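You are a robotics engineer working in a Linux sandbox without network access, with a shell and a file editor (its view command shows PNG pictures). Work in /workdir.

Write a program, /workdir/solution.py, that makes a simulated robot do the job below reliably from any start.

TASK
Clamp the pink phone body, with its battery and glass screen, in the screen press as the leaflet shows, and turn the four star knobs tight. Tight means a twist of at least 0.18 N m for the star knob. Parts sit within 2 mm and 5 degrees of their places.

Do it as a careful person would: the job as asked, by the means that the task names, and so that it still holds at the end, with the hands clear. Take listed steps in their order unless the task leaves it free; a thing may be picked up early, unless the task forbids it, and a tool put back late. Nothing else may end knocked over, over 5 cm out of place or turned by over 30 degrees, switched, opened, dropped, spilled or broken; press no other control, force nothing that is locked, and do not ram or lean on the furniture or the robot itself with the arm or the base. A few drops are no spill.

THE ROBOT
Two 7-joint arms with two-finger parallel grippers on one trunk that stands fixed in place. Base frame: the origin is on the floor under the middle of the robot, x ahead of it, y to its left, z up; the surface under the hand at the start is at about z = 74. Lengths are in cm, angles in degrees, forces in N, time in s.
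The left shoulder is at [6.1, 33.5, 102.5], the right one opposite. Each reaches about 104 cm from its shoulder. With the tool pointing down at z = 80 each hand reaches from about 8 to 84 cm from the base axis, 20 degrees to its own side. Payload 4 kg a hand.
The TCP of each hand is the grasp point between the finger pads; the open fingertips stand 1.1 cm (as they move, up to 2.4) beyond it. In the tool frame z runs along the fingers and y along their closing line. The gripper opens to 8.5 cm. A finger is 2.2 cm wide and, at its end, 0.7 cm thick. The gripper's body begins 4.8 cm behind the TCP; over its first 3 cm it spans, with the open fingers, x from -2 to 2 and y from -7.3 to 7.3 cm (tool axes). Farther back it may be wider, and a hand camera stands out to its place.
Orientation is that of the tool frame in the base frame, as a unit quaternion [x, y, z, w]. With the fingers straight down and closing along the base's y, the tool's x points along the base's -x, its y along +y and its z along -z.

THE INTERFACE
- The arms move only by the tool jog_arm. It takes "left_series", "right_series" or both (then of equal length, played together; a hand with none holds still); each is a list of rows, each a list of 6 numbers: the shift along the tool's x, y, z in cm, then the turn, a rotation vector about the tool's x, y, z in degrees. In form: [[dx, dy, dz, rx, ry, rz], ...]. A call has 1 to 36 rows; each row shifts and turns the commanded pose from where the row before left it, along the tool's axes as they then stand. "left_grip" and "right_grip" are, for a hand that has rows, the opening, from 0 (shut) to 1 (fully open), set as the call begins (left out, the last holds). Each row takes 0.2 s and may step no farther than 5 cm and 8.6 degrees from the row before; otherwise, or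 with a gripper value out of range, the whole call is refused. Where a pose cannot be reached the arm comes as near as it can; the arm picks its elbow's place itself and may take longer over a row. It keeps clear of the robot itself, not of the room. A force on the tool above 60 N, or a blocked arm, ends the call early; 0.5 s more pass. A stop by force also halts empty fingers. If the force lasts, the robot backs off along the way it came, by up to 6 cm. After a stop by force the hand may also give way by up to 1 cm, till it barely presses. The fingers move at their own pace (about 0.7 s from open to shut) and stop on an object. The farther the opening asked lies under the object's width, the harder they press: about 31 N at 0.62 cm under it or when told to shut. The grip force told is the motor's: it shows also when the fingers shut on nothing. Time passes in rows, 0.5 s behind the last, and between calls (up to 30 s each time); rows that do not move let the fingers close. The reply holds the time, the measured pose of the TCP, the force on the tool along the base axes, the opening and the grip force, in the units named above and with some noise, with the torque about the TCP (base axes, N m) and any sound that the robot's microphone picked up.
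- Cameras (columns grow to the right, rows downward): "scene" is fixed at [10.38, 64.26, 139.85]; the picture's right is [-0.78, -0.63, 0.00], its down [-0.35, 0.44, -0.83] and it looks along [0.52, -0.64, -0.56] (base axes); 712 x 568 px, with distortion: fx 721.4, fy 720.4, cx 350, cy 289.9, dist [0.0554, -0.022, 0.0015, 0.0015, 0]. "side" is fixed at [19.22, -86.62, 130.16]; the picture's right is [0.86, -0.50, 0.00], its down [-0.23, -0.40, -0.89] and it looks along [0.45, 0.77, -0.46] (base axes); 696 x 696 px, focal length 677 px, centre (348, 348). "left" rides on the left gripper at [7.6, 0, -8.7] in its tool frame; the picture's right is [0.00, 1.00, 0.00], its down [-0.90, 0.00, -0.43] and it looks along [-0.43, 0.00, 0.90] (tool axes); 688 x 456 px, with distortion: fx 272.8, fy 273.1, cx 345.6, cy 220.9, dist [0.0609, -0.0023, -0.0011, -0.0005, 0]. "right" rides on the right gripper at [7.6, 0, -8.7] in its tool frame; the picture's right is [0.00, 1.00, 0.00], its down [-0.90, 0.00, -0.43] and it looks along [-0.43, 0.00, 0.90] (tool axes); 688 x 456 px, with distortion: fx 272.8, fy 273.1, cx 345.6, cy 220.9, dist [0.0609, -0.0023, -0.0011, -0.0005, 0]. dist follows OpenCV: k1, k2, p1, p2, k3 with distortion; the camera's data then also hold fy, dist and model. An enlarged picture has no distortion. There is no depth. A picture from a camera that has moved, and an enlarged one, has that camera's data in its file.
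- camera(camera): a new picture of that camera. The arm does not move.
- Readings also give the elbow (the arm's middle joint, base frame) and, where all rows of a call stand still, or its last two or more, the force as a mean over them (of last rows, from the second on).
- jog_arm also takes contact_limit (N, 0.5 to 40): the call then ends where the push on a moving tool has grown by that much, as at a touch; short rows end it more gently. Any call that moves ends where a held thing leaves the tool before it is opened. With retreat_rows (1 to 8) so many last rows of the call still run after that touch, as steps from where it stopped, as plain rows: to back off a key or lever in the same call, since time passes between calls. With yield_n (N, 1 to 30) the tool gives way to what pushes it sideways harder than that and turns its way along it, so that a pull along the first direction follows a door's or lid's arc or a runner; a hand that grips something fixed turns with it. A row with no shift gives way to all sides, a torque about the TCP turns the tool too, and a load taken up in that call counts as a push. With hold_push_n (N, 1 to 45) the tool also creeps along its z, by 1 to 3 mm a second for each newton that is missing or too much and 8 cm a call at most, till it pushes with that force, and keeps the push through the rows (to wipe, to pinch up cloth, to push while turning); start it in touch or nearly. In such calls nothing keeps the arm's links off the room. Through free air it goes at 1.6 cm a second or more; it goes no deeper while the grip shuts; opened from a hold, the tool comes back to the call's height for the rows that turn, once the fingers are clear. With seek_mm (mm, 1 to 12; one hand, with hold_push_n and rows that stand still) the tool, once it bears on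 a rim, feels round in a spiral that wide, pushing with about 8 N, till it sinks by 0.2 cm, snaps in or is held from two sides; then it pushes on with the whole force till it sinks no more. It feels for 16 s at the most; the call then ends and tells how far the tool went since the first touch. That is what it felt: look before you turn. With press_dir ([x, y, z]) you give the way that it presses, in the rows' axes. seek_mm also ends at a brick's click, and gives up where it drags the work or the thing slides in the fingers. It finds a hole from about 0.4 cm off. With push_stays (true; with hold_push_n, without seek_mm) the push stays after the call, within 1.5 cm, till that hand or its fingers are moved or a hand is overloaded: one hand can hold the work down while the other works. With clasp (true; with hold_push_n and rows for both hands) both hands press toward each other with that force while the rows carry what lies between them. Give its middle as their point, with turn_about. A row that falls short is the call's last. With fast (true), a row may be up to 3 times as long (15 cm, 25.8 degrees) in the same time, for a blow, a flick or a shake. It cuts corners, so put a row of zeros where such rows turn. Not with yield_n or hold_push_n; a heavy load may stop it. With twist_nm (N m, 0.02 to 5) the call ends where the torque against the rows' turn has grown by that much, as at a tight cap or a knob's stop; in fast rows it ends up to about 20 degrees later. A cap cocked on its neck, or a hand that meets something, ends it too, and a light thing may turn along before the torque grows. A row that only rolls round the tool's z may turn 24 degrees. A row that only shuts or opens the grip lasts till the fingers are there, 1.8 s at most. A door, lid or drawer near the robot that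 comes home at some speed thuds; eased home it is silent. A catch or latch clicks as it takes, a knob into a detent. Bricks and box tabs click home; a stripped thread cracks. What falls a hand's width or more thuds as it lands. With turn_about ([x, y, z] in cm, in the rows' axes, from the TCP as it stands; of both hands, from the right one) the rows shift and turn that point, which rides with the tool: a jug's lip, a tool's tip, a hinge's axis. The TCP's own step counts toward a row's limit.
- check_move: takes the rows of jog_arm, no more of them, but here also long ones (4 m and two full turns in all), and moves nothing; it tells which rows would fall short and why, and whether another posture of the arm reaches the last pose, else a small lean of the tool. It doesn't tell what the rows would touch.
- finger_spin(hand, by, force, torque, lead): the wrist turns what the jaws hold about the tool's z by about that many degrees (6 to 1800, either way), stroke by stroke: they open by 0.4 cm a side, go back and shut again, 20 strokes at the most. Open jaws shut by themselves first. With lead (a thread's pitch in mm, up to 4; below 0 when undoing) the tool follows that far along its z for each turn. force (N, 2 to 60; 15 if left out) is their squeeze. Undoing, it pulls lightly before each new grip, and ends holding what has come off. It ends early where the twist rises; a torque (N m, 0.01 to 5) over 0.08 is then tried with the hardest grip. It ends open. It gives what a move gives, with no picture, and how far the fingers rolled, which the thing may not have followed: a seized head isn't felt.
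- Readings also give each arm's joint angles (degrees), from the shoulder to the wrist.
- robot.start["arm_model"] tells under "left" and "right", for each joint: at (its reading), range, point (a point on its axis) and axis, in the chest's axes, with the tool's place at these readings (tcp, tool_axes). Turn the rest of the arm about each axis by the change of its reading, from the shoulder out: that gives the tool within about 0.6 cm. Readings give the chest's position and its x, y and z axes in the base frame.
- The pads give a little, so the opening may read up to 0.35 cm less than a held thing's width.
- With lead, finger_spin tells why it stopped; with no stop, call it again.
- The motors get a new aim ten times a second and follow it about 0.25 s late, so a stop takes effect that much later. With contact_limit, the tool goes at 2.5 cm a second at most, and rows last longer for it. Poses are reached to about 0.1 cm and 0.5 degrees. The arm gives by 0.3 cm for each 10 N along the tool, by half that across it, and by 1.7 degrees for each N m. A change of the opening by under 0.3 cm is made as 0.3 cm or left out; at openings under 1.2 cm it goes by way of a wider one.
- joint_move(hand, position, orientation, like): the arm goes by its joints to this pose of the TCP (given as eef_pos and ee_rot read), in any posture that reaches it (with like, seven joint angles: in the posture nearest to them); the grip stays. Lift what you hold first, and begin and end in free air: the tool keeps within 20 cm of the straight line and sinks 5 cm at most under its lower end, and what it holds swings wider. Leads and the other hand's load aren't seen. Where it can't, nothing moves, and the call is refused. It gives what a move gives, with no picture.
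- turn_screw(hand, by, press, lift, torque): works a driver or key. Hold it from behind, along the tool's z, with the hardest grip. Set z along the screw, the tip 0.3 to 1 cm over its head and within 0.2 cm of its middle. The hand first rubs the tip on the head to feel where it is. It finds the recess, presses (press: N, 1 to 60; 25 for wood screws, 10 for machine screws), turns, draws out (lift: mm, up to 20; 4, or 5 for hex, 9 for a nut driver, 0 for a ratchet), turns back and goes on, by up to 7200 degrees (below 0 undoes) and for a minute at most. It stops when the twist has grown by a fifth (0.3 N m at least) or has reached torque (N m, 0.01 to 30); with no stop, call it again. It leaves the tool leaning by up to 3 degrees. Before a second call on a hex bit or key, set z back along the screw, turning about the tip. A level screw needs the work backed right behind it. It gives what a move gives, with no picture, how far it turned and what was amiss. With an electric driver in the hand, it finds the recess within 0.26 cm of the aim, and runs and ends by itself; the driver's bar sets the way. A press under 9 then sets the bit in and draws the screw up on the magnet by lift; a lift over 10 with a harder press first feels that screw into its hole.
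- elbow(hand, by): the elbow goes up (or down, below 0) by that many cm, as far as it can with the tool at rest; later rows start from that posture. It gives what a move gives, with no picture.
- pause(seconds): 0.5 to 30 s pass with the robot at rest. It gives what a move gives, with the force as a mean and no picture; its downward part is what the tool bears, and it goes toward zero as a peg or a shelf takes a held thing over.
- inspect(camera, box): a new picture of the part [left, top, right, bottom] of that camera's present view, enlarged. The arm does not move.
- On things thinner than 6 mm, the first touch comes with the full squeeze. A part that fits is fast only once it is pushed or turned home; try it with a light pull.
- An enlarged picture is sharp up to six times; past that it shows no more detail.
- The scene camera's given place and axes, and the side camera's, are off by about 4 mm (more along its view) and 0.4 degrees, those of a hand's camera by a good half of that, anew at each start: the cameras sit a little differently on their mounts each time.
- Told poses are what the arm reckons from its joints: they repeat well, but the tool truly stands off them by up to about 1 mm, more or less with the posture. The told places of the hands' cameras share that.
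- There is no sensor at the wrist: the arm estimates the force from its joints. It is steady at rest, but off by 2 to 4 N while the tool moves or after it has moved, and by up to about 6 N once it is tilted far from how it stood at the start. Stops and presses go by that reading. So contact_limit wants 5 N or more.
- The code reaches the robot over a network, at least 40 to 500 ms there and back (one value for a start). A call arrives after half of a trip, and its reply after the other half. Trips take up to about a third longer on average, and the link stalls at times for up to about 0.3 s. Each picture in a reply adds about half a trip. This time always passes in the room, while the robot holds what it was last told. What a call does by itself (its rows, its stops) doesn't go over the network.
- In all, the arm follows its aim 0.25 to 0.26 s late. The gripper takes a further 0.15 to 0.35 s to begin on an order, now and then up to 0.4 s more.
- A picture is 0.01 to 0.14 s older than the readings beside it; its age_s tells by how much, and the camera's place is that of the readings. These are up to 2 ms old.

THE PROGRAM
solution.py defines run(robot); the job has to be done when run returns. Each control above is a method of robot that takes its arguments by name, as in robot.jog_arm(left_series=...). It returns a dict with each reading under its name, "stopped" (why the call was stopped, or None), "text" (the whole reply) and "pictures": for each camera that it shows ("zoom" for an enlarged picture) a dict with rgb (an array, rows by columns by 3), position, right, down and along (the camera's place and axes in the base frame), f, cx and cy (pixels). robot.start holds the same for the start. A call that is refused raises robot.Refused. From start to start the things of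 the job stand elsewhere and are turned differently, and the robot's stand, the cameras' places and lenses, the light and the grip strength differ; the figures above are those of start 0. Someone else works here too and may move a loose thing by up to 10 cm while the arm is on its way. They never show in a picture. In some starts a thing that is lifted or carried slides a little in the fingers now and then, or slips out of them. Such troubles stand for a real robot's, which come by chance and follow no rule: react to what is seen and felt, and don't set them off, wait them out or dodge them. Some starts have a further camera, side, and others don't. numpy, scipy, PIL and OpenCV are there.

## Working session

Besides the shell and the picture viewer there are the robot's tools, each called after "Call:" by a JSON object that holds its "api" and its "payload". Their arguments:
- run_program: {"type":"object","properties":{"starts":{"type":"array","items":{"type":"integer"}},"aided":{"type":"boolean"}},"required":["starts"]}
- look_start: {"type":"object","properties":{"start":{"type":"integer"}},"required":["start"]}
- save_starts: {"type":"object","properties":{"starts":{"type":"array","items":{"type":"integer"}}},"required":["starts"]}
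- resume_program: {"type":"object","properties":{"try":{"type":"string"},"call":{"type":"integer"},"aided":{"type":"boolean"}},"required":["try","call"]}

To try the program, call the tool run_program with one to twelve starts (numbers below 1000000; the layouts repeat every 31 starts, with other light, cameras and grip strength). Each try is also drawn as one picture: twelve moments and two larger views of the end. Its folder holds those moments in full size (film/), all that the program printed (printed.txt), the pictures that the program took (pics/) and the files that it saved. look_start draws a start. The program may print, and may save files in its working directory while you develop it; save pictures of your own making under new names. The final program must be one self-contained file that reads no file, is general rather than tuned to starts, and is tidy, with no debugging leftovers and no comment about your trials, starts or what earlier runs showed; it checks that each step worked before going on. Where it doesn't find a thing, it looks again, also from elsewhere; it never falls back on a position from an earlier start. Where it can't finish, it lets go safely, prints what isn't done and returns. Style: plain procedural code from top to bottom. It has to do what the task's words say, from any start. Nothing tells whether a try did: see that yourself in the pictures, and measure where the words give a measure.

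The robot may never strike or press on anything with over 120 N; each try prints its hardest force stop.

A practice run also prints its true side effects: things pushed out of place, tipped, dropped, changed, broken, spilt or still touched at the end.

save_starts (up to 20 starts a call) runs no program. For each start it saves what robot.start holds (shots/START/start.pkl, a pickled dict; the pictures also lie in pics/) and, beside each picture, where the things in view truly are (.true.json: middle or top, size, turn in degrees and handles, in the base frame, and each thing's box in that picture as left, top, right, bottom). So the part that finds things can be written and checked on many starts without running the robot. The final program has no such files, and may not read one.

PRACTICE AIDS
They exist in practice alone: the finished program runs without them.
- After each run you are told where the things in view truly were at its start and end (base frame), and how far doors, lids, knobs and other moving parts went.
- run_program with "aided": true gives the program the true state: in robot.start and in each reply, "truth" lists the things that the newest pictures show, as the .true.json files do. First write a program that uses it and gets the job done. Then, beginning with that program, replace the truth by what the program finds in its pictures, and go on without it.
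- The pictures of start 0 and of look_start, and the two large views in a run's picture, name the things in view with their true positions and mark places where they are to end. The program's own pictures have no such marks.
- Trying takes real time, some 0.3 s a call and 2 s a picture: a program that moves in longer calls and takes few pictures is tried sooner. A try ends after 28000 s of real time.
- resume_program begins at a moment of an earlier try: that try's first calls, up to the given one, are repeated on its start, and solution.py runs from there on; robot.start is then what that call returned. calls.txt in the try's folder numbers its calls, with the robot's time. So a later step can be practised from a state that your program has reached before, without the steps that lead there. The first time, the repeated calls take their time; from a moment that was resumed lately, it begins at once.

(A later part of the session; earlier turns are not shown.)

```bash
cd /workdir && ls && wc -l src/* dev/*.py && ls runs && cat src/k_knobs.py src/z_run.py src/y_begin.py
```

```text
dev
pics
runs
shots
solution.py
src
start0
view
    89 src/a_geom.py
    97 src/b_shapes.py
   101 src/c_parts.py
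   263 src/d_vision.py
   286 src/e_arm.py
    98 src/f_look.py
   119 src/g_find.py
   139 src/h_handle.py
   268 src/i_act.py
   130 src/k_knobs.py
    16 src/y_begin.py
    35 src/z_run.py
    11 dev/build.py
    26 dev/cal1.py
    35 dev/cal2.py
    23 dev/core.py
    36 dev/debug.py
    44 dev/dims.py
     8 dev/ed.py
    17 dev/leaf.py
    50 dev/lib0.py
    44 dev/m1.py
    12 dev/mont.py
    37 dev/ortho.py
    25 dev/p1.py
    25 dev/p2.py
     7 dev/p3.py
    24 dev/p4.py
     9 dev/pic.py
    14 dev/st1.py
    10 dev/t1.py
    11 dev/t2.py
    21 dev/t3.py
     8 dev/t4.py
    78 dev/x1.py
   101 dev/x2.py
    14 dev/x3.py
    14 dev/x4.py
    13 dev/x5.py
    29 dev/x6.py
    20 dev/x7.py
    16 dev/x8.py
     8 dev/xk.py
  2431 total
003_start0
004_start0
005_start0
005_start10
005_start2
006_start0
007_start0
008_start0
009_start0
009_start10
009_start2
010_start0
011_start0
011_start10
011_start2
011_start5
012_start5
013_start10
013_start3
013_start5
014_start10
015_start10
016_start10
017_start2
017_start3
017_start4
017_start6
# ---------------------------------------------------------------- the star knobs

PITCH, FIRST_THREAD, TIGHT, GIVE, PULL_UP = 0.1, 0.58, 0.18, 1.7, 45.0


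def stud_of(seat):
    return tuple(seat[:2, 3].round(1))


def swing(job, hand, axis, degrees, sink=0.0):
    """Turn the hand clockwise round an upright axis, sinking by that much on the way."""
    grasp = inv(axis) @ job["aim"][hand]
    rolling = norm(grasp[:2, 2:]).max() < 1e-6
    count = int(np.ceil(abs(degrees) / (20 if rolling else 8)))
    poses = [axis @ shift(z=-sink * t) @ turn(z=-degrees * t) @ grasp for t in np.arange(1, count + 1) / count]
    return jog(job, hand, poses, touching=True, twist_nm=0.9)


def start_knob(job, seat, lean):
    """Set the held knob on its stud and turn it, till the thread holds against a light pull."""
    hand = job["load"]["hand"]
    first, last = sweep(job, hand, seat, lean)
    for offset in KINDS["knob"]["play"] * FEELING:
        target = line_up(job, seat, offset)
        move(job, hand, carrying(job, target @ shift(z=FIRST_THREAD - 0.25)), step=0.1, touching=True)
        swing(job, hand, target, first - last, PITCH * (first - last) / 360)
        low = shift(z=tool(job, hand)[2, 3] - job["aim"][hand][2, 3]) @ job["aim"][hand]
        move(job, hand, shift(z=0.35) @ low, step=0.15, touching=True)
        note("  pulled", gap(target, tool(job, hand) @ job["load"]["pose"])[:3], tool(job, hand)[2, 3] - low[2, 3], force(job, hand))
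        if tool(job, hand)[2, 3] - low[2, 3] < 0.17:
            move(job, hand, low, touching=True)
            job["turned"][stud_of(seat)] = first - last
            return
        note("RETRY knob")
        rise(job, hand, 1.2)
    raise GiveUp("a star knob does not catch its thread")


def reach_knob(job, seat):
    """Bring an open hand round a knob, ready for a stroke. Gives the hand, the knob's axis and the stroke."""
    arcs = {(hand, lean): sweep(job, hand, seat, lean) for hand in HANDS for lean in (0, 10, 20, 30)}
    hand, lean = max(arcs, key=lambda way: arcs[way][0] - arcs[way][1] - 3 * way[1]
                     - apart(job["aim"][way[0]], job["press"][way[0]]))
    first, last = arcs[hand, lean]
    grasp = turn(z=first) @ shift(z=0.1) @ grip_pose("knob", 0, lean)
    take_turn(job, hand)
    travel(job, hand, job["press"][hand] @ shift(*seat[:3, 3]) @ shift(z=3.5) @ grasp, KNOB_OPEN)
    axis = check_press(job, hand, "knob", seat) @ shift(*seat[:3, 3])
    settle(job, hand, shift(z=2.3) @ axis @ grasp, (0.6, 0.3, 0))
    if move(job, hand, axis @ grasp, step=0.4, contact_limit=10):
        rise(job, hand, 4)
        raise GiveUp("the fingers do not get round a star knob")
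    return hand, axis, first - last


def run_down(job, seat, height):
    """Spin a knob down its stud till it stands that high over its bar."""
    hand, axis, stroke = reach_knob(job, seat)
    left = 360 * (FIRST_THREAD - height) / PITCH - job["turned"].get(stud_of(seat), 0.0)
    job["turned"][stud_of(seat)] = 360 * (FIRST_THREAD - height) / PITCH
    count = int(np.ceil(left / stroke))
    for k in range(count):
        grip(job, hand, KINDS["knob"]["width"] - 0.6)
        stopped = swing(job, hand, axis, left / count, 0.12)
        grip(job, hand, KNOB_OPEN)
        if stopped:
            note("STOPPED run down")
            rise(job, hand, 4)
            hand, axis, _ = reach_knob(job, seat)
        elif k < count - 1:
            swing(job, hand, axis, -left / count, -0.12)
    rise(job, hand, 4)


def knob_angle(job, hand, axis):
    shot = look(job, hand, around("knob", axis, 0.6))
    fit = search(shot, SHAPES["knob"], turned(axis, range(0, 60, 6)), 0.3, (0.2, 0.2, 0.2, 0.3, 0.3, 5), step=0.1)
    show("knob", shot, fit)
    note("  knob", gap(axis, fit["pose"]), fit["share"])
    return yaw_of(fit["pose"])


def feel_twist(job, hand, axis, degrees):
    """Swing in short steps. Gives the mean twist against the hand, from its torque and from its lag."""
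    twists = []
    for _ in range(5):
        swing(job, hand, axis, degrees / 5)
        lever = (tool(job, hand)[:3, 3] - axis[:3, 3]) / 100
        twists += [job["now"][hand + "_ft_torque"][2] + np.cross(lever, force(job, hand))[2],
                   gap(axis, tool(job, hand) @ inv(job["aim"][hand]) @ axis)[5] / GIVE]
    note("  twists", np.array(twists[::2]), np.array(twists[1::2]))
    return float(np.mean(twists))


def pull_up(job, seat, strokes):
    """Turn a knob with the hardest grip till the fingers slide round it. Gives its turn and the last twist."""
    hand, axis, _ = reach_knob(job, seat)
    total = 0.0
    for _ in range(strokes):
        before = knob_angle(job, hand, axis)
        grip(job, hand, 0.0)
        twist = feel_twist(job, hand, axis, PULL_UP)
        squeeze = job["now"][hand + "_finger_force"]
        grip(job, hand, KNOB_OPEN)
        twist -= feel_twist(job, hand, axis, -PULL_UP)
        followed = wrap(before - knob_angle(job, hand, axis) - PULL_UP / 2, 60) + PULL_UP / 2
        total += followed
        note("  pulled up", seat[:2, 3], followed, twist, squeeze)
        if followed < PULL_UP / 3:
            break
    rise(job, hand, 4)
    return total, twist


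def tighten(job):
    """Bring the knobs down evenly, so that the bars stay level, and pull them up crosswise till none yields."""
    seats = [seat for place in SEATS["knob"] for kind, seat in job["placed"]
             if kind == "knob" and apart(seat, place) < 1]
    for height in (0.17, 0.015):
        for seat in seats:
            run_down(job, seat, height)
    for strokes in (1, 1, 2, 2, 3, 4, 6, 6):
        mark(job)
        turns, twists = np.array([pull_up(job, seat, strokes) for seat in seats]).T
        note("ROUND", turns.round(), twists)
        if turns.max() < PULL_UP / 3 and twists.min() >= TIGHT:
            return
    raise GiveUp("a twist of %.2f N m was not felt on every star knob" % TIGHT)


def clear_hands(job):
    """Put down what is still held, and take both hands away."""
    try:
        if job["load"]:
            hand, kind = job["load"]["hand"], job["load"]["kind"]
            rise(job, hand, 5)
            held = tool(job, hand) @ job["load"]["pose"]
            poses = [shift(*spot) @ turn(z=yaw_of(held)) for spot in free_spots(job, hand, kind)]
            set_down(job, min(poses, key=lambda pose: apart(pose, held)
                              + 99 * (not reachable(job, hand, carrying(job, pose)))))
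    except Slipped:
        job["load"] = None
    for hand in HANDS:
        park(job, hand)


def run(robot):
    job = begin(robot)
    try:
        find_press(job)
        for hand in HANDS:
            calibrate(job, hand)
        find_leaflet(job)
        survey(job, KINDS)
        for kind in KINDS:
            while free_seats(job, kind):
                fit_part(job, kind)
        tighten(job)
        print("Done: the phone is clamped and the four star knobs are tight.")
    except (GiveUp, robot.Refused) as reason:
        left = [KINDS[kind]["name"] for kind in KINDS if free_seats(job, kind)]
        print("Not finished: %s. Still to do: %s." % (reason, ", ".join(left + ["tightening the star knobs"])))
    mark(job, "job.pkl")
    clear_hands(job)
    note("END")
def begin(robot):
    job = {"robot": robot, "now": robot.start, "press": {}, "leaflet": None, "placed": [], "loose": [],
           "racks": [], "misses": [], "turned": {}, "views": [], "load": None, "aim": {}, "shoulder": {}, "lens": {}, "mount": {},
           "correction": {}, "doubt": dict.fromkeys(HANDS, 1.0)}
    chest = shift(*robot.start["chest position"])
    chest[:3, :3] = np.array(robot.start["chest axes"], float).T
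    for hand in HANDS:
        shot = make_shot(call(job, "camera", camera=hand)["pictures"][hand])
        job["aim"][hand] = tool(job, hand)
        job["shoulder"][hand] = apply(chest, [6.0, 33.0 if hand == "left" else -33.0, 0])
        job["lens"][hand] = {key: shot[key] for key in ("f", "centre", "dist", "size")}
        job["mount"][hand] = inv(tool(job, hand)) @ shot["told"]
        job["correction"][hand] = np.eye(4)
    return job
```

```bash
cd /workdir && cat src/e_arm.py
```

```text
# ---------------------------------------------------------------- the arms

HANDS = ("left", "right")
DOWN = turn(y=180)
FULL_WIDTH = 8.5
UPPER_ARM, FOREARM, WRIST_TO_TCP, STRETCH = 42.1, 31.4, 30.95, 72.7


def call(job, control, **arguments):
    reply = getattr(job["robot"], control)(**arguments)
    if "left_eef_pos" in reply:
        job["now"] = reply
    return reply


def tool(job, hand):
    pose = shift(*job["now"][hand + "_eef_pos"])
    pose[:3, :3] = Rotation.from_quat(job["now"][hand + "_ee_rot"]).as_matrix()
    return pose


def opening(job, hand):
    return float(job["now"][hand + "_gripper_width"])


def force(job, hand):
    return np.array(job["now"][hand + "_contact_force"], float)


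def tip(width):
    """How far the fingertips stand beyond the TCP; the fingers swing on links."""
    return np.sqrt(5.75 ** 2 - (width / 2 - 0.55) ** 2) - 3.27


def hand_blocks(width):
    """The gripper, its cameras and the wrist as boxes in the tool frame."""
    w, t = width / 2, tip(width)
    finger = [(1.1, w, w + 0.8, t - 3.8, t), (0.8, w + 0.8, w + 1.6, t - 4.0, t - 1.0),
              (1.4, w + 0.1, w + 2.2, t - 6.5, t - 3.7), (1.4, w + 1.0, w + 3.2, t - 7.5, t - 4.6),
              (2.0, 0.6 * w, w + 2.0, -7.8, t - 6.0)]
    return [(-x, x, s * y0, s * y1, z0, z1) for x, y0, y1, z0, z1 in finger for s in (1, -1)] + [
        (-1.5, 1.5, -7.3, 7.3, -8.0, -4.8), (-3.8, 3.8, -6.5, 6.5, -12.0, -6.5),
        (-4.4, 4.4, -4.4, 4.4, -34.0, -12.0), (-6.8, -3.0, -2.5, 2.5, -11.5, -6.8),
        (3.0, 8.5, -4.6, 4.6, -17.0, -13.0), (4.0, 10.2, -2.0, 2.0, -12.0, -7.2)]


def box_points(x0, x1, y0, y1, z0, z1, spacing):
    """Points all over the faces of a box."""
    lines = [np.linspace(a, b, int(np.ceil(abs(b - a) / spacing)) + 1)
             for a, b in ((x0, x1), (y0, y1), (z0, z1))]
    points = np.stack(np.meshgrid(*lines, indexing="ij"), -1)
    face = np.ones(points.shape[:3], bool)
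    face[1:-1, 1:-1, 1:-1] = False
    return points[face]


@lru_cache(maxsize=None)
def hand_points(width):
    """Points on the hand, and the room that each should keep round it."""
    points = np.concatenate([box_points(*b, 0.6 if k < 4 else 1.2 if k < 10 else 2.5)
                             for k, b in enumerate(hand_blocks(width))])
    return points, np.interp(points[:, 2], (-12, -5, -1.5), (1.5, 0.7, 0.1))


def hand_cover(width, pose):
    return apply(pose, np.concatenate([block(*b)["triangle"] for b in hand_blocks(width)[:12]]))


def wrist_of(pose):
    return pose[:3, 3] - WRIST_TO_TCP * pose[:3, 2]


def posture(job, hand, pose):
    """With the elbow up: the arm's stretch, the wrist's bend, its twist and the tool's roll."""
    line = wrist_of(pose) - job["shoulder"][hand]
    stretch = float(norm(line))
    ahead = line / stretch
    upward = unit(np.array([0.0, 0.0, 1.0]) - ahead[2] * ahead)
    cos = np.clip((stretch ** 2 + FOREARM ** 2 - UPPER_ARM ** 2) / (2 * stretch * FOREARM), -1, 1)
    sin = np.sqrt(1 - cos ** 2)
    forearm, under = cos * ahead - sin * upward, -sin * ahead - cos * upward
    local = pose[:3, :3].T @ forearm
    twist = bearing((pose[:3, 2] @ under, pose[:3, 2] @ np.cross(forearm, under)))
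    return stretch, float(np.degrees(np.arccos(np.clip(local[2], -1, 1)))), twist, -bearing(local)


def reachable(job, hand, pose, spare=0.0):
    stretch, bend, twist, roll = posture(job, hand, pose)
    return 28 < stretch <= STRETCH + 0.01 - spare and 25 < bend < 110 and abs(twist) < 75 and abs(roll) < 155


def drawn_in(job, hand, pose):
    """The pose, shifted toward the shoulder on the level as far as the arm's length demands."""
    line = wrist_of(pose) - job["shoulder"][hand]
    over = norm(line[:2]) - np.sqrt(STRETCH ** 2 - line[2] ** 2)
    return shift(*(-max(over, 0.0) * unit(line[:2]))) @ pose


def obstacle(pose, x0, x1, y0, y1, z0, z1):
    return (inv(pose @ shift((x0 + x1) / 2, (y0 + y1) / 2, (z0 + z1) / 2)),
            np.array([x1 - x0, y1 - y0, z1 - z0]) / 2)


def part_box(kind):
    x, y, z = KINDS[kind]["size"]
    return -x / 2, x / 2, -y / 2, y / 2, 0.0, z


def furniture(job, hand):
    """Boxes round the press, the leaflet, the wall and the work places to either side."""
    press, leaflet = job["press"][hand], job["leaflet"]
    boxes = [obstacle(job["site"], *b) for b in (
        (-150, 150, 39, 80, -50, 150), (44, 90, -9.3, -0.5, -1, 1.8), (45.4, 90, -8, -1.7, -1, 7),
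        (42.7, 90, 1.5, 13, -1, 1.6), (52, 90, 0, 15, -1, 7), (52, 120, 18, 40, -1, 30), (-120, -43, 0, 40, -1, 13))]
    boxes.append(obstacle(press, -9.5, 9.5, -6.2, 6.2, -1, PLATE_TOP))
    boxes += [obstacle(press, x - 0.3, x + 0.3, y - 0.3, y + 0.3, 0, STUD_TOP) for x, y in STUDS]
    reach = 21.3
    if leaflet is None:
        leaflet, reach = job["site"] @ shift(y=17.5), 32.0
    return boxes + [obstacle(leaflet @ turn(x=LEAFLET_SLOPE), -reach, reach, -1, 31, -1.5, 0),
                    obstacle(leaflet @ turn(x=LEAFLET_SLOPE), 4 - reach, reach - 4, -1, 26, -14, 0),
                    obstacle(leaflet, -reach, reach, 0, 20, -1, 0.5)]


def obstacles(job, hand, but=None):
    boxes = furniture(job, hand) + job["racks"]
    for kind, seat in job["placed"]:
        if seat is not but:
            arms = [(-1.3, 1.3, 0.3, 1.3, 0, 2.4), (0.3, 1.3, -1.3, 1.3, 0, 2.4)]
            boxes += [obstacle(job["press"][hand] @ seat, *b)
                      for b in (arms if kind == "guide" else [part_box(kind)])]
    return boxes + [obstacle(p["pose"], *part_box(p["kind"])) for p in job["loose"] if p is not but]


def distances(points, boxes):
    """From each point to the nearest box; below zero inside one."""
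    nearest = np.full(len(points), 99.0)
    for into, half in boxes:
        out = abs(apply(into, points)) - half
        nearest = np.minimum(nearest, norm(np.maximum(out, 0)) + np.minimum(out.max(1), 0))
    return nearest


def room(job, hand, pose, width, boxes):
    """How much more room than it needs the hand has at this pose."""
    points, need = hand_points(round(width, 1))
    points = apply(pose, points)
    if (points[:, 2] - need).min() < job["press"][hand][2, 3] - 0.15:
        return -1.0
    return float((distances(points, boxes) - need).min())


def between(a, b, step=4.0, swing=8.0):
    """Poses along the straight way from a to b."""
    change = gap(a, b)
    count = int(max(1, np.ceil(norm(change[:3]) / step), np.ceil(norm(change[3:]) / swing)))
    return [a @ nudge(change * (k + 1) / count) for k in range(count)]


def follow(job, hand, way, stopped, touching):
    """Keep track of the commanded pose, from which rows count; the readings scatter round it."""
    aim, measured = way[-1], tool(job, hand)
    off, gone = gap(aim, measured), gap(way[0], aim)
    if stopped and touching and "row's line" in stopped:
        line = [way[0]] + [p for a, b in zip(way, way[1:]) for p in between(a, b, 0.02, 0.5)]
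        aim, doubt = min(line, key=lambda p: norm(gap(p, measured) * (1, 1, 1, 0.05, 0.05, 0.05))), 1.0
    elif stopped or norm(off[:3]) > 0.8 + touching or norm(off[3:]) > 3 + 3 * touching:
        aim, doubt, stopped = measured, 4.0, stopped or "fell short"
    else:
        doubt = job["doubt"][hand] + 0.03 + (0.08 * norm(gone[:3])) ** 2 + (0.015 * norm(gone[3:])) ** 2
        if not touching:
            doubt /= doubt + 1
            aim = aim @ nudge(np.r_[doubt * off[:3], 0.4 * doubt * off[3:]])
    job["aim"][hand], job["doubt"][hand] = aim, doubt
    return stopped


def jog(job, hand, poses, width=None, touching=False, **options):
    """Lead the hand through the poses. Gives the reason if it was stopped."""
    if width is not None:
        options[hand + "_grip"] = float(np.clip(width / FULL_WIDTH, 0, 1))
    for first in range(0, len(poses), 36):
        way = [job["aim"][hand]] + poses[first:first + 36]
        options[hand + "_series"] = [gap(a, b).round(4).tolist() for a, b in zip(way, way[1:])]
        stopped = call(job, "jog_arm", **options)["stopped"]
        stopped = follow(job, hand, way, stopped, touching or "contact_limit" in options)
        load = job["load"]
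        if load and (opening(job, load["hand"]) < load["least"] or "left the tool" in str(stopped)):
            raise Slipped
        if stopped:
            return stopped
    return None


def move(job, hand, pose, width=None, step=4.0, **options):
    return jog(job, hand, between(job["aim"][hand], pose, step), width, **options)


def grip(job, hand, width):
    jog(job, hand, [job["aim"][hand]] * 3, width, touching=True)


def settle(job, hand, pose, heights=(0.7, 0.4, 0.2, 0.0)):
    """Come down on the pose in short moves, each of which corrects the aim."""
    for height in heights:
        move(job, hand, shift(z=height) @ pose, step=0.4)


def lean_and_yaw(pose):
    """A tool's orientation as a turn about the vertical, followed by a lean (a rotation vector)."""
    axis = np.cross([0.0, 0.0, -1.0], pose[:3, 2])
    lean = unit(axis) * (180 - tilt_of(pose))
    return lean, yaw_of(inv(turn(*lean)) @ pose @ DOWN)


def route(job, hand, goal, height):
    """Poses that go up to the height, across, and down to the goal, rolling the way the wrist can."""
    start = job["aim"][hand]
    a, b = (drawn_in(job, hand, shift(z=max(height - p[2, 3], 0)) @ p) for p in (start, goal))
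    (lean_a, yaw_a), (lean_b, yaw_b) = lean_and_yaw(a), lean_and_yaw(b)
    roll = -bearing(start[:3, :3].T @ (wrist_of(start) - np.array(job["now"][hand + "_elbow"])))
    roll += wrap(posture(job, hand, a)[3] - roll)
    swing = wrap(bearing(wrist_of(b) - job["shoulder"][hand]) - bearing(wrist_of(a) - job["shoulder"][hand]))
    expected = swing + roll - posture(job, hand, b)[3]
    yaw_by = expected + wrap(yaw_b - yaw_a - expected)
    count = int(max(1, np.ceil(norm(b[:3, 3] - a[:3, 3]) / 3.5),
                    np.ceil((abs(yaw_by) + norm(lean_b - lean_a)) / 8.2)))
    across = [drawn_in(job, hand, shift(*(a[:3, 3] + t * (b[:3, 3] - a[:3, 3])))
                       @ turn(*(lean_a + t * (lean_b - lean_a))) @ turn(z=yaw_a + t * yaw_by) @ DOWN)
              for t in np.arange(1, count + 1) / count]
    return between(start, a, 3.0) + across + between(b, goal, 3.0)


def way_is_clear(job, hand, poses, width):
    boxes, load = obstacles(job, hand), job["load"]
    if any(room(job, hand, pose, width, boxes) < 0.5 for pose in poses):
        return False
    if not load:
        return True
    boxes.append(obstacle(job["press"][hand], -99, 99, -99, 99, -9, 0))
    points = apply(load["pose"], box_points(*part_box(load["kind"]), 1.0))
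    return all(distances(apply(pose, points), boxes).min() > 0.8 for pose in poses)


def travel(job, hand, goal, width=None):
    """Take the hand to a pose in free air, by the lowest clear way."""
    start = job["aim"][hand]
    widest = max(opening(job, hand), width or 0.0)
    for rise in (0, 2, 4, 7, 11, 16, 22):
        poses = route(job, hand, goal, min(start[2, 3], goal[2, 3]) + rise)
        fine = [p for a, b in zip([start] + poses, poses) for p in between(a, b, 1.8)]
        middle = [p for p in fine if all(apart(p, q) > 0.5 or norm(gap(p, q)[3:]) > 5 for q in (start, goal))]
        if not job["press"] or way_is_clear(job, hand, middle, widest):
            break
    if jog(job, hand, poses, width):
        move(job, hand, drawn_in(job, hand, shift(z=7) @ job["aim"][hand]))
        change_posture(job, hand, drawn_in(job, hand, shift(z=7) @ goal))
        move(job, hand, goal)


def change_posture(job, hand, pose):
    """Go to the pose by the joints, ending with the elbow up."""
    stretch, bend, twist, roll = posture(job, hand, pose)
    line = wrist_of(pose) - job["shoulder"][hand]
    elbow = np.arccos(np.clip((stretch ** 2 - UPPER_ARM ** 2 - FOREARM ** 2) / (2 * UPPER_ARM * FOREARM), -1, 1))
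    raised = bearing((norm(line[:2]), line[2])) + bearing((UPPER_ARM + FOREARM * np.cos(elbow), FOREARM * np.sin(elbow)))
    side = -1 if hand == "left" else 1
    like = [side * bearing(line), 90 - raised, 0.0, np.degrees(elbow), -side * twist, bend, -side * roll]
    call(job, "joint_move", hand=hand, position=pose[:3, 3].tolist(), like=[float(a) for a in like],
         orientation=Rotation.from_matrix(pose[:3, :3]).as_quat().tolist())
    job["aim"][hand] = tool(job, hand)


def park(job, hand):
    side = 1 if hand == "left" else -1
    roll = np.clip(posture(job, hand, job["aim"][hand])[3], -110, 110)
    place = job["shoulder"][hand] + (36, 12 * side, -4)
    if norm(job["aim"][hand][:3, 3] - place) > 2:
        travel(job, hand, shift(*place) @ turn(z=180 + 18 * side - roll) @ DOWN)


def take_turn(job, hand):
    """Only one hand works over the bench at a time."""
    park(job, HANDS[1 - HANDS.index(hand)])
```

```bash
cd /workdir && cat src/i_act.py src/h_handle.py
```

```text
# ---------------------------------------------------------------- taking and placing

def forget(job, part):
    job["loose"] = [other for other in job["loose"] if other is not part]


def rise(job, hand, by, width=None):
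    move(job, hand, drawn_in(job, hand, shift(z=by) @ job["aim"][hand]), width, step=1.5)


def check_load(job):
    """See how the held part lies in the fingers now. Gives its pose on the bench."""
    load = job["load"]
    hand, kind = load["hand"], load["kind"]
    shape = OVER_PRESS[kind]
    if kind == "foam":
        shape = moved(shape, np.diag([1, opening(job, hand) / KINDS[kind]["width"], 1, 1]))
    shot = look(job, hand, around(kind, tool(job, hand) @ load["pose"], 0.6))
    pose = shot["tool"] @ load["pose"] @ inv(load.get("bias", np.eye(4)))
    freedom = (0.2, 0.2, 0.1, 1.5, 1.5, 2)
    fit = refine([shot], shape, pose, freedom, 0.25)
    unmoved = refine([shot], shape, pose, (0.05, 0.05, 0.03, 0.4, 0.4, 0.8), 0.08)
    if fit["share"] < 0.8 or fit["weakest"] < 0.55:
        pad = shot["tool"] @ shift(z=tip(opening(job, hand)))
        poses = [pad @ turn(y=a) @ inv(pad) @ pose @ shift(z=z) for a in range(-24, 25, 4) for z in (0, -0.4)]
        poses += turned(pose, range(-28, 29, 4))
        fit = max(fit, search(shot, shape, poses, 1.2, freedom), key=lambda f: f["share"] + f["weakest"])
    if fit["share"] < unmoved["share"] + 0.03:
        fit = unmoved
    show("held " + kind, shot, fit)
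    note("  held", kind, gap(pose, fit["pose"]), fit["share"], fit["weakest"], tone_share(shot, kind, fit["pose"]), opening(job, hand))
    if fit["share"] > 0.5:
        # One picture tells the distance poorly; the height at which the part was taken tells it better.
        slid = abs(fit["pose"][2, 3] - pose[2, 3]) > 0.16
        load.setdefault("bias", np.eye(4) if slid else inv(fit["pose"]) @ along_sight(shot, fit["pose"], pose[2, 3]))
        load["pose"] = inv(shot["tool"]) @ fit["pose"] @ load["bias"]
    return tool(job, hand) @ load["pose"]


def carrying(job, pose):
    """The tool's pose that brings the held part to this pose."""
    return pose @ inv(job["load"]["pose"])


def pick(job, choice):
    """Take the part as planned. Gives False if it has to be planned anew."""
    hand, part, grasp = choice["hand"], choice["part"], choice["grasp"]
    kind, spec = part["kind"], KINDS[part["kind"]]
    take_turn(job, hand)
    travel(job, hand, drawn_in(job, hand, shift(z=spec["size"][2] + 3.5) @ part["pose"] @ grasp["pose"]), FULL_WIDTH)
    pose = sight(job, hand, kind, part["pose"], 0.9, (-8, 0, 8))
    if pose is None:
        forget(job, part)
        survey(job, [kind], part["pose"][:3, 3])
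        return False
    part["pose"], goal = pose, pose @ grasp["pose"]
    if room(job, hand, goal, choice["width"], obstacles(job, hand, part)) < -0.1 and pose[2, 3] > job["press"][hand][2, 3]:
        return False
    move(job, hand, shift(z=spec["size"][2] + 1.0) @ goal, choice["width"], step=0.6)
    settle(job, hand, shift(z=spec["size"][2] + 0.3) @ goal, (0.3, 0))
    move(job, hand, goal, step=0.3, contact_limit=8)
    if tool(job, hand)[2, 3] > goal[2, 3] + 0.3:
        note("BLOCKED", gap(goal, tool(job, hand)), force(job, hand))
        rise(job, hand, 6)
        job["loose"] = []
        survey(job, KINDS, pose[:3, 3])
        return False
    move(job, hand, goal)
    grip(job, hand, spec["width"] - (0.45 if kind == "foam" else 0.9))
    width = opening(job, hand)
    note("  gripped", width, job["now"][hand + "_finger_force"], gap(goal, tool(job, hand)))
    if not spec["width"] - 0.5 < width < grasp["span"] + 0.35:
        job["misses"].append((kind, *choice["way"]))
        grip(job, hand, choice["width"])
        rise(job, hand, 6)
        return False
    job["load"] = {"hand": hand, "kind": kind, "least": spec["width"] - 0.6,
                   "pose": inv(tool(job, hand)) @ goal @ inv(grasp["held"])}
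    forget(job, part)
    rise(job, hand, 2)
    check_load(job)
    return True


def let_go(job, hand, by=LET_GO):
    job["load"] = None
    grip(job, hand, opening(job, hand) + by)
    rise(job, hand, 6)


def set_down(job, pose):
    hand, kind = job["load"]["hand"], job["load"]["kind"]
    travel(job, hand, carrying(job, shift(z=2) @ pose))
    check_load(job)
    move(job, hand, carrying(job, shift(z=0.6) @ pose), step=1.0)
    move(job, hand, carrying(job, shift(z=-0.1) @ pose), step=0.15, contact_limit=6)
    job["loose"].append({"kind": kind, "pose": level(tool(job, hand) @ job["load"]["pose"], pose[2, 3])})
    let_go(job, hand, 1.4)


def check_press(job, hand, kind, seat):
    """Measure from here what a part of this kind fits into. Gives the press's pose to match."""
    press, load = job["press"][hand], job["load"]
    shot = look(job, hand, around("press", press, 0))
    cover = apply(press, assembly(job)["triangle"][len(assembly(job, ["guide"])["triangle"]):])
    shape = assembly(job, ["guide"])
    if kind == "battery":
        shape, cover = moved(SHAPES["body"], SEATS["body"][0]), apply(press, shape["triangle"])
    if load:
        cover = np.concatenate([cover, apply(shot["tool"] @ load["pose"], SHAPES[load["kind"]]["triangle"])])
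    mouth = shift(*seat[:2, 3], KINDS[kind]["entry"])
    shape, freedom = moved(shape, inv(mouth)), (0.1, 0.1, 0.004, 0.1, 0.1, 0.3)
    fit = refine([shot], shape, press @ mouth, freedom, 0.2, cover)
    if fit["weakest"] < 0.45:
        poses = [pose @ mouth for pose in turned(press, (-3, 0, 3))]
        fit = max(fit, search(shot, shape, poses, 1.5, freedom, cover), key=lambda f: f["share"])
    show("press", shot, fit)
    note("  press", gap(press @ mouth, fit["pose"]), fit["share"], fit["weakest"], fit["length"])
    return fit["pose"] @ inv(mouth) if fit["share"] > 0.45 else press


def height_over(kind, seat, pose):
    """How far the highest corner of a part's foot stands over its seat."""
    x, y, _ = KINDS[kind]["size"]
    return float(apply(inv(seat) @ pose, ring(oblong(x / 2, y / 2), 0))[:, 2].max())


def line_up(job, seat, offset):
    """Bring the held part just over the mouth of its seat. Gives the seat's pose on the bench."""
    hand, kind = job["load"]["hand"], job["load"]["kind"]
    depth = KINDS[kind]["entry"] - seat[2, 3]
    above = job["press"][hand] @ seat @ shift(z=depth + HOVER)
    for _ in range(3):
        travel(job, hand, drawn_in(job, hand, carrying(job, above)))
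        off = gap(above, check_load(job))
        if norm(off[:3]) < 0.5 and norm(off[3:]) < 3:
            break
    target = check_press(job, hand, kind, seat) @ shift(*offset) @ seat
    settle(job, hand, carrying(job, target @ shift(z=depth + 0.2)))
    note("  hover", gap(target, tool(job, hand) @ job["load"]["pose"]), force(job, hand))
    return target


def push_down(job, hand, pose, newtons):
    """Go down to the pose and on till the hand pushes with that force, then ease off."""
    if not move(job, hand, shift(z=-newtons / 14) @ pose, step=0.15, contact_limit=newtons):
        slack = tool(job, hand)[2, 3] - job["aim"][hand][2, 3]
        move(job, hand, shift(z=slack - 0.05) @ job["aim"][hand], touching=True)


def insert(job, seat):
    """Lower the held part into its seat and push it home; where it catches, try a little to the side."""
    hand, kind = job["load"]["hand"], job["load"]["kind"]
    spec = KINDS[kind]
    depth = spec["entry"] - seat[2, 3]
    for offset in spec["play"] * FEELING:
        target = line_up(job, seat, offset)
        move(job, hand, carrying(job, target @ shift(z=max(depth - 0.5, -0.1))), step=0.1,
             contact_limit=10 if kind == "guide" else 6)
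        note("  entered", gap(target, tool(job, hand) @ job["load"]["pose"]), depth, force(job, hand))
        if kind == "battery":
            return
        if height_over(kind, target, check_load(job)) < depth - 0.2:
            if kind == "foam":
                move(job, hand, carrying(job, target @ shift(z=0.1)), step=0.15, contact_limit=6)
                return
            for push in spec["pushes"]:
                push_down(job, hand, carrying(job, target), push)
                note("  pushed", push, gap(target, tool(job, hand) @ job["load"]["pose"]), force(job, hand))
                height = height_over(kind, target, check_load(job))
                if height < 0.12:
                    break
            if height < 0.3:
                return
        note("RETRY", kind)
        rise(job, hand, 1.5)
    raise GiveUp("the %s does not go into its place" % spec["name"])


def tamp(job, hand, point, newtons):
    """Press on a point with the fingertips. Gives how far over it they came to rest."""
    pose = job["aim"][hand]
    tips = apply(pose, [(x, 0, tip(TAMPING)) for x in (-1.1, 0, 1.1)])
    goal = shift(*(point - np.r_[tips[1, :2], tips[:, 2].min()])) @ pose
    travel(job, hand, shift(z=max(pose[2, 3] - goal[2, 3], 1.0)) @ goal, TAMPING)
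    move(job, hand, shift(z=0.9) @ goal, step=1.0)
    push_down(job, hand, goal, newtons)
    height = tool(job, hand)[2, 3] - goal[2, 3]
    note("  tamped", newtons, height)
    rise(job, hand, 1)
    return height


def press_battery(job, hand, target):
    """The battery is a push fit: press it flush, in the middle and at both ends."""
    for newtons in (15, 25, 36):
        if max([tamp(job, hand, apply(target, (x, 0, 0.4)), newtons) for x in (0, -1.6, 1.6)][1:]) < 0.07:
            break
    rise(job, hand, 6, 6.0)


def look_at_seat(job, hand, kind, seat):
    """Look for a part that has been let go over a seat. Gives the seat's pose, and the part's or None."""
    target = check_press(job, hand, kind, seat) @ seat
    shot = look(job, hand, around(kind, target, 0.7))
    shape = subset(SHAPES[kind], SHAPES[kind]["marked"]) if kind == "battery" else OVER_PRESS[kind]
    cover = apply(target @ inv(seat), assembly(job, but=seat)["triangle"])
    fit = max((refine([shot], shape, start @ shift(z=z), (0.2, 0.2, 0.1, 1, 1, 3), reach, cover)
               for z, reach in ((0, 0.12), (0, 0.3), (0.4, 0.2))
               for start in turned(target, range(0, 60, 10) if kind == "knob" else [0])), key=lambda fit: fit["share"])
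    show("placed " + kind, shot, fit)
    note("PLACED", kind, gap(target, fit["pose"]), fit["share"], fit["weakest"], tone_share(shot, kind, fit["pose"], cover))
    there = fit["share"] > 0.55 and tone_share(shot, kind, fit["pose"], cover) > 0.3
    return target, fit["pose"] if there else None


def check_seated(job, hand, kind, seat):
    """Tell whether the part has ended in its seat; one that lies beside it is noted as loose."""
    target, pose = look_at_seat(job, hand, kind, seat)
    if kind == "battery" and pose is not None and apart(pose, target) < 0.2:
        press_battery(job, hand, target)
        target, pose = look_at_seat(job, hand, kind, seat)
    if pose is None:
        return False
    if apart(pose, target) < 0.25 and height_over(kind, target, pose) < {"battery": 0.25, "knob": 0.9}.get(kind, 0.4):
        job["placed"].append((kind, seat))
        return True
    note("UNSEATED", kind)
    job["loose"].append({"kind": kind, "pose": pose})
    return False


def fit_part(job, kind):
    """Fetch one part of this kind and put it in its place."""
    for _ in range(14):
        mark(job)
        survey(job, [kind])
        seated = seatings(job, kind)
        plans = [p for p in (plan(job, part, seated) for part in job["loose"] if part["kind"] == kind) if p]
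        if not plans:
            break
        choice = min(plans, key=lambda p: p["effort"])
        note("PLAN", kind, choice["hand"], choice["grasp"]["yaw"], choice["grasp"]["lean"], choice["width"], choice["part"]["pose"][:3, 3], "spot" in choice)
        hand = choice["hand"]
        try:
            if not pick(job, choice):
                continue
            if "spot" in choice:
                set_down(job, choice["spot"])
                continue
            if kind == "knob":
                start_knob(job, choice["seat"], choice["grasp"]["lean"])
            else:
                insert(job, choice["seat"])
            let_go(job, hand)
            last = job["press"][hand] @ choice["seat"]
        except Slipped:
            note("SLIPPED", kind, tool(job, hand)[:3, 3])
            last, job["load"] = tool(job, hand) @ job["load"]["pose"], None
            rise(job, hand, 6)
            grip(job, hand, FULL_WIDTH)
        over_seat = "seat" in choice and apart(last, job["press"][hand] @ choice["seat"]) < 2
        if over_seat and check_seated(job, hand, kind, choice["seat"]):
            return
        survey(job, [kind], level(last, BENCH)[:3, 3])
    raise GiveUp("the %s could not be fetched" % KINDS[kind]["name"])


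# ---------------------------------------------------------------- choosing a grip

def grip_pose(kind, yaw, lean, along=0.0, skew=0.0):
    """The tool's pose in the part's frame: jaws level, leaning about their closing line."""
    spec = KINDS[kind]
    leaning = DOWN @ turn(y=lean)
    pad = apply(leaning, box_points(-1.1, 1.1, 0, 0, tip(spec["width"]) - 3.7, tip(spec["width"]), 0.1))
    tips = spec["tips"] if kind not in ("guide", "knob") else np.interp(abs(lean), (10, 45), (spec["tips"], 0.3))
    rise = tips - pad[:, 2].min()
    bearing_part = pad[(pad[:, 2] + rise >= spec["side"][0]) & (pad[:, 2] + rise <= spec["side"][1])]
    return turn(z=yaw) @ shift(along) @ turn(z=skew) @ shift(-bearing_part[:, 0].mean(), 0, rise) @ leaning


@lru_cache(maxsize=None)
def grips(kind):
    """The ways to hold a part. A rough one only serves to fetch it nearer."""
    width, found = KINDS[kind]["width"], []
    ways = {"guide": [(yaw, 0.3 if yaw < 180 else -0.3, 0) for yaw in (0, 90, 180, 270)],
            "knob": [(yaw, 0, 0) for yaw in range(0, 360, 60)],
            "bar": [(yaw, x, skew) for yaw in (0, 180) for x in (0, -3, 3) for skew in (0, -25, 25, -50, 50)],
            "plate": [(yaw, x, skew) for yaw in (0, 180) for x in (0, -3, 3) for skew in (0, -20, 20)]}
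    for yaw, along, skew in ways.get(kind, [(0, 0, 0), (180, 0, 0)]):
        span = (width + 2.2 * np.sin(np.radians(abs(skew)))) / np.cos(np.radians(skew))
        for lean in (0, 5, -5, 10, -10, 20, -20, 30, -30, 40, -40, 50, -50):
            found.append({"pose": grip_pose(kind, yaw, lean, along, skew), "held": grip_pose(kind, yaw, lean, along),
                          "lean": lean, "yaw": yaw, "span": span,
                          "effort": 0.3 * abs(lean) + (1.2 if 10 < abs(lean) < 30 else 0.6) * abs(skew) + 4 * abs(along),
                          "rough": bool(skew or abs(along) > 1 or abs(lean) > 30)})
    return sorted(found, key=lambda grasp: grasp["effort"])


def can_hold(job, hand, pose, width, boxes, rise=2.0):
    return (reachable(job, hand, pose) and reachable(job, hand, shift(z=rise) @ pose)
            and room(job, hand, pose, width, boxes) >= 0)


def strain(job, hand, pose):
    stretch, _, _, roll = posture(job, hand, pose)
    return 0.03 * abs(roll) + 3 * max(stretch - 71, 0)


def free_seats(job, kind):
    return [seat for seat in SEATS[kind] if not any(k == kind and apart(s, seat) < 1 for k, s in job["placed"])]


def sweep(job, hand, seat, lean):
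    """The widest clockwise stroke round a knob's seat: its first and last yaw there."""
    grasp, at = grip_pose("knob", 0, lean), job["press"][hand] @ shift(*seat[:3, 3])
    boxes = furniture(job, hand) + [obstacle(job["press"][hand] @ other, *part_box("knob")[:5], 2.7)
                                    for other in SEATS["knob"] if apart(other, seat) > 1]
    middle = bearing(at[:3, 3] - job["shoulder"][hand]) + 180 - yaw_of(at)
    best, first = (0.0, 0.0), None
    for yaw in middle + np.arange(153, -154, -9):
        if not can_hold(job, hand, at @ turn(z=yaw) @ grasp, KNOB_OPEN, boxes):
            first = None
            continue
        first = yaw if first is None else first
        best = max(best, (first, yaw), key=lambda arc: arc[0] - arc[1])
    return best


def seatings(job, kind):
    """The ways to put a part in place, by hand and grip: the effort, and the seat."""
    spec, found = KINDS[kind], {}
    for hand in HANDS:
        boxes, press = obstacles(job, hand), job["press"][hand] @ shift(z=0.45 if kind == "battery" else 0.15)
        for seat in free_seats(job, kind):
            arcs = {lean: sweep(job, hand, seat, lean) for lean in (0, 10, 20, 30)} if kind == "knob" else {}
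            for k, grasp in enumerate(grips(kind)):
                choices = [found.get((hand, k), (np.inf, None))]
                if kind == "knob":
                    first, last = arcs.get(grasp["lean"], (0, 0))
                    if first - last > 70:
                        choices.append(((306 - first + last) / 2, seat @ turn(z=first - grasp["yaw"])))
                elif not grasp["rough"]:
                    choices += [(abs(grasp["lean"]) + strain(job, hand, press @ way @ grasp["held"]), way)
                                for way in turned(seat, range(0, 360, spec["period"]))
                                if can_hold(job, hand, press @ way @ grasp["held"], spec["width"] + LET_GO, boxes,
                                            spec["entry"] + HOVER - seat[2, 3])]
                if choices[-1][1] is not None:
                    found[hand, k] = min(choices, key=lambda choice: choice[0])
    return found


def takings(job, part):
    """The ways to take a loose part, by hand and grip: the effort, and how wide to open."""
    found = {}
    for hand in HANDS:
        boxes = obstacles(job, hand, part)
        for k, grasp in enumerate(grips(part["kind"])):
            pose = part["pose"] @ grasp["pose"]
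            if grasp["rough"] and len(found) > 12 or job["misses"].count((part["kind"], hand, k)) > 1:
                continue
            for spare, effort in ((1.4, 0), (0.7, 15)):
                if can_hold(job, hand, pose, min(grasp["span"] + spare + 0.3, FULL_WIDTH), boxes):
                    found[hand, k] = effort + grasp["effort"] + strain(job, hand, pose), grasp["span"] + spare
                    break
    return found


def free_spots(job, hand, kind, part=None):
    """Places on the bench with room for a part and for the fingers round it."""
    press = job["press"][hand]
    spots = apply(press, grid(28, 4) + (6, 0, 0))
    spots = spots[(spots[:, 0] > press[0, 3] - 25) & (spots[:, 0] < press[0, 3] + 6)]
    clear = distances(spots + (0, 0, 0.5), obstacles(job, hand, part))
    return spots[clear > min(KINDS[kind]["size"][0] / 2 + 3, clear.max() - 1)]


def plan(job, part, seated):
    """The easiest way on for a part: straight to a seat, or to a spot where it can be taken anew."""
    kind, taken = part["kind"], takings(job, part)
    plans = [{"effort": taken[way][0] + seated[way][0], "way": way, "seat": seated[way][1]}
             for way in taken if way in seated]
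    if taken and seated and not any(p["effort"] < REGRIP for p in plans):
        firsts = sorted(taken, key=lambda way: taken[way][0])[:4]
        seconds = sorted(seated, key=lambda way: seated[way][0])[:6]
        boxes, all_grips = obstacles(job, firsts[0][0], part), grips(kind)
        detours = []
        for spot in free_spots(job, firsts[0][0], kind, part):
            for pose in turned(shift(*spot), range(0, 360, 30)):
                first, second = ([(ways[hand, k][0] + strain(job, hand, pose @ all_grips[k]["held"]), (hand, k))
                                  for hand, k in best if reachable(job, hand, pose @ all_grips[k]["held"], 1.5)]
                                 for ways, best in ((taken, firsts), (seated, seconds)))
                if first and second:
                    carry = 0.1 * (apart(pose, part["pose"]) + apart(pose, job["press"]["left"]))
                    detours.append((min(first)[0] + min(second)[0] + carry, min(first)[1], min(second)[1], pose))
        for effort, first, second, pose in sorted(detours, key=lambda detour: detour[0]):
            if all(can_hold(job, hand, pose @ all_grips[k]["held"], KINDS[kind]["width"] + 2, boxes)
                   for hand, k in (first, second)):
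                plans.append({"effort": effort + REGRIP, "way": first, "spot": pose})
                break
    if not plans:
        return None
    best = min(plans, key=lambda p: p["effort"])
    hand, k = best["way"]
    return dict(best, part=part, hand=hand, grasp=grips(kind)[k], width=taken[hand, k][1])
```

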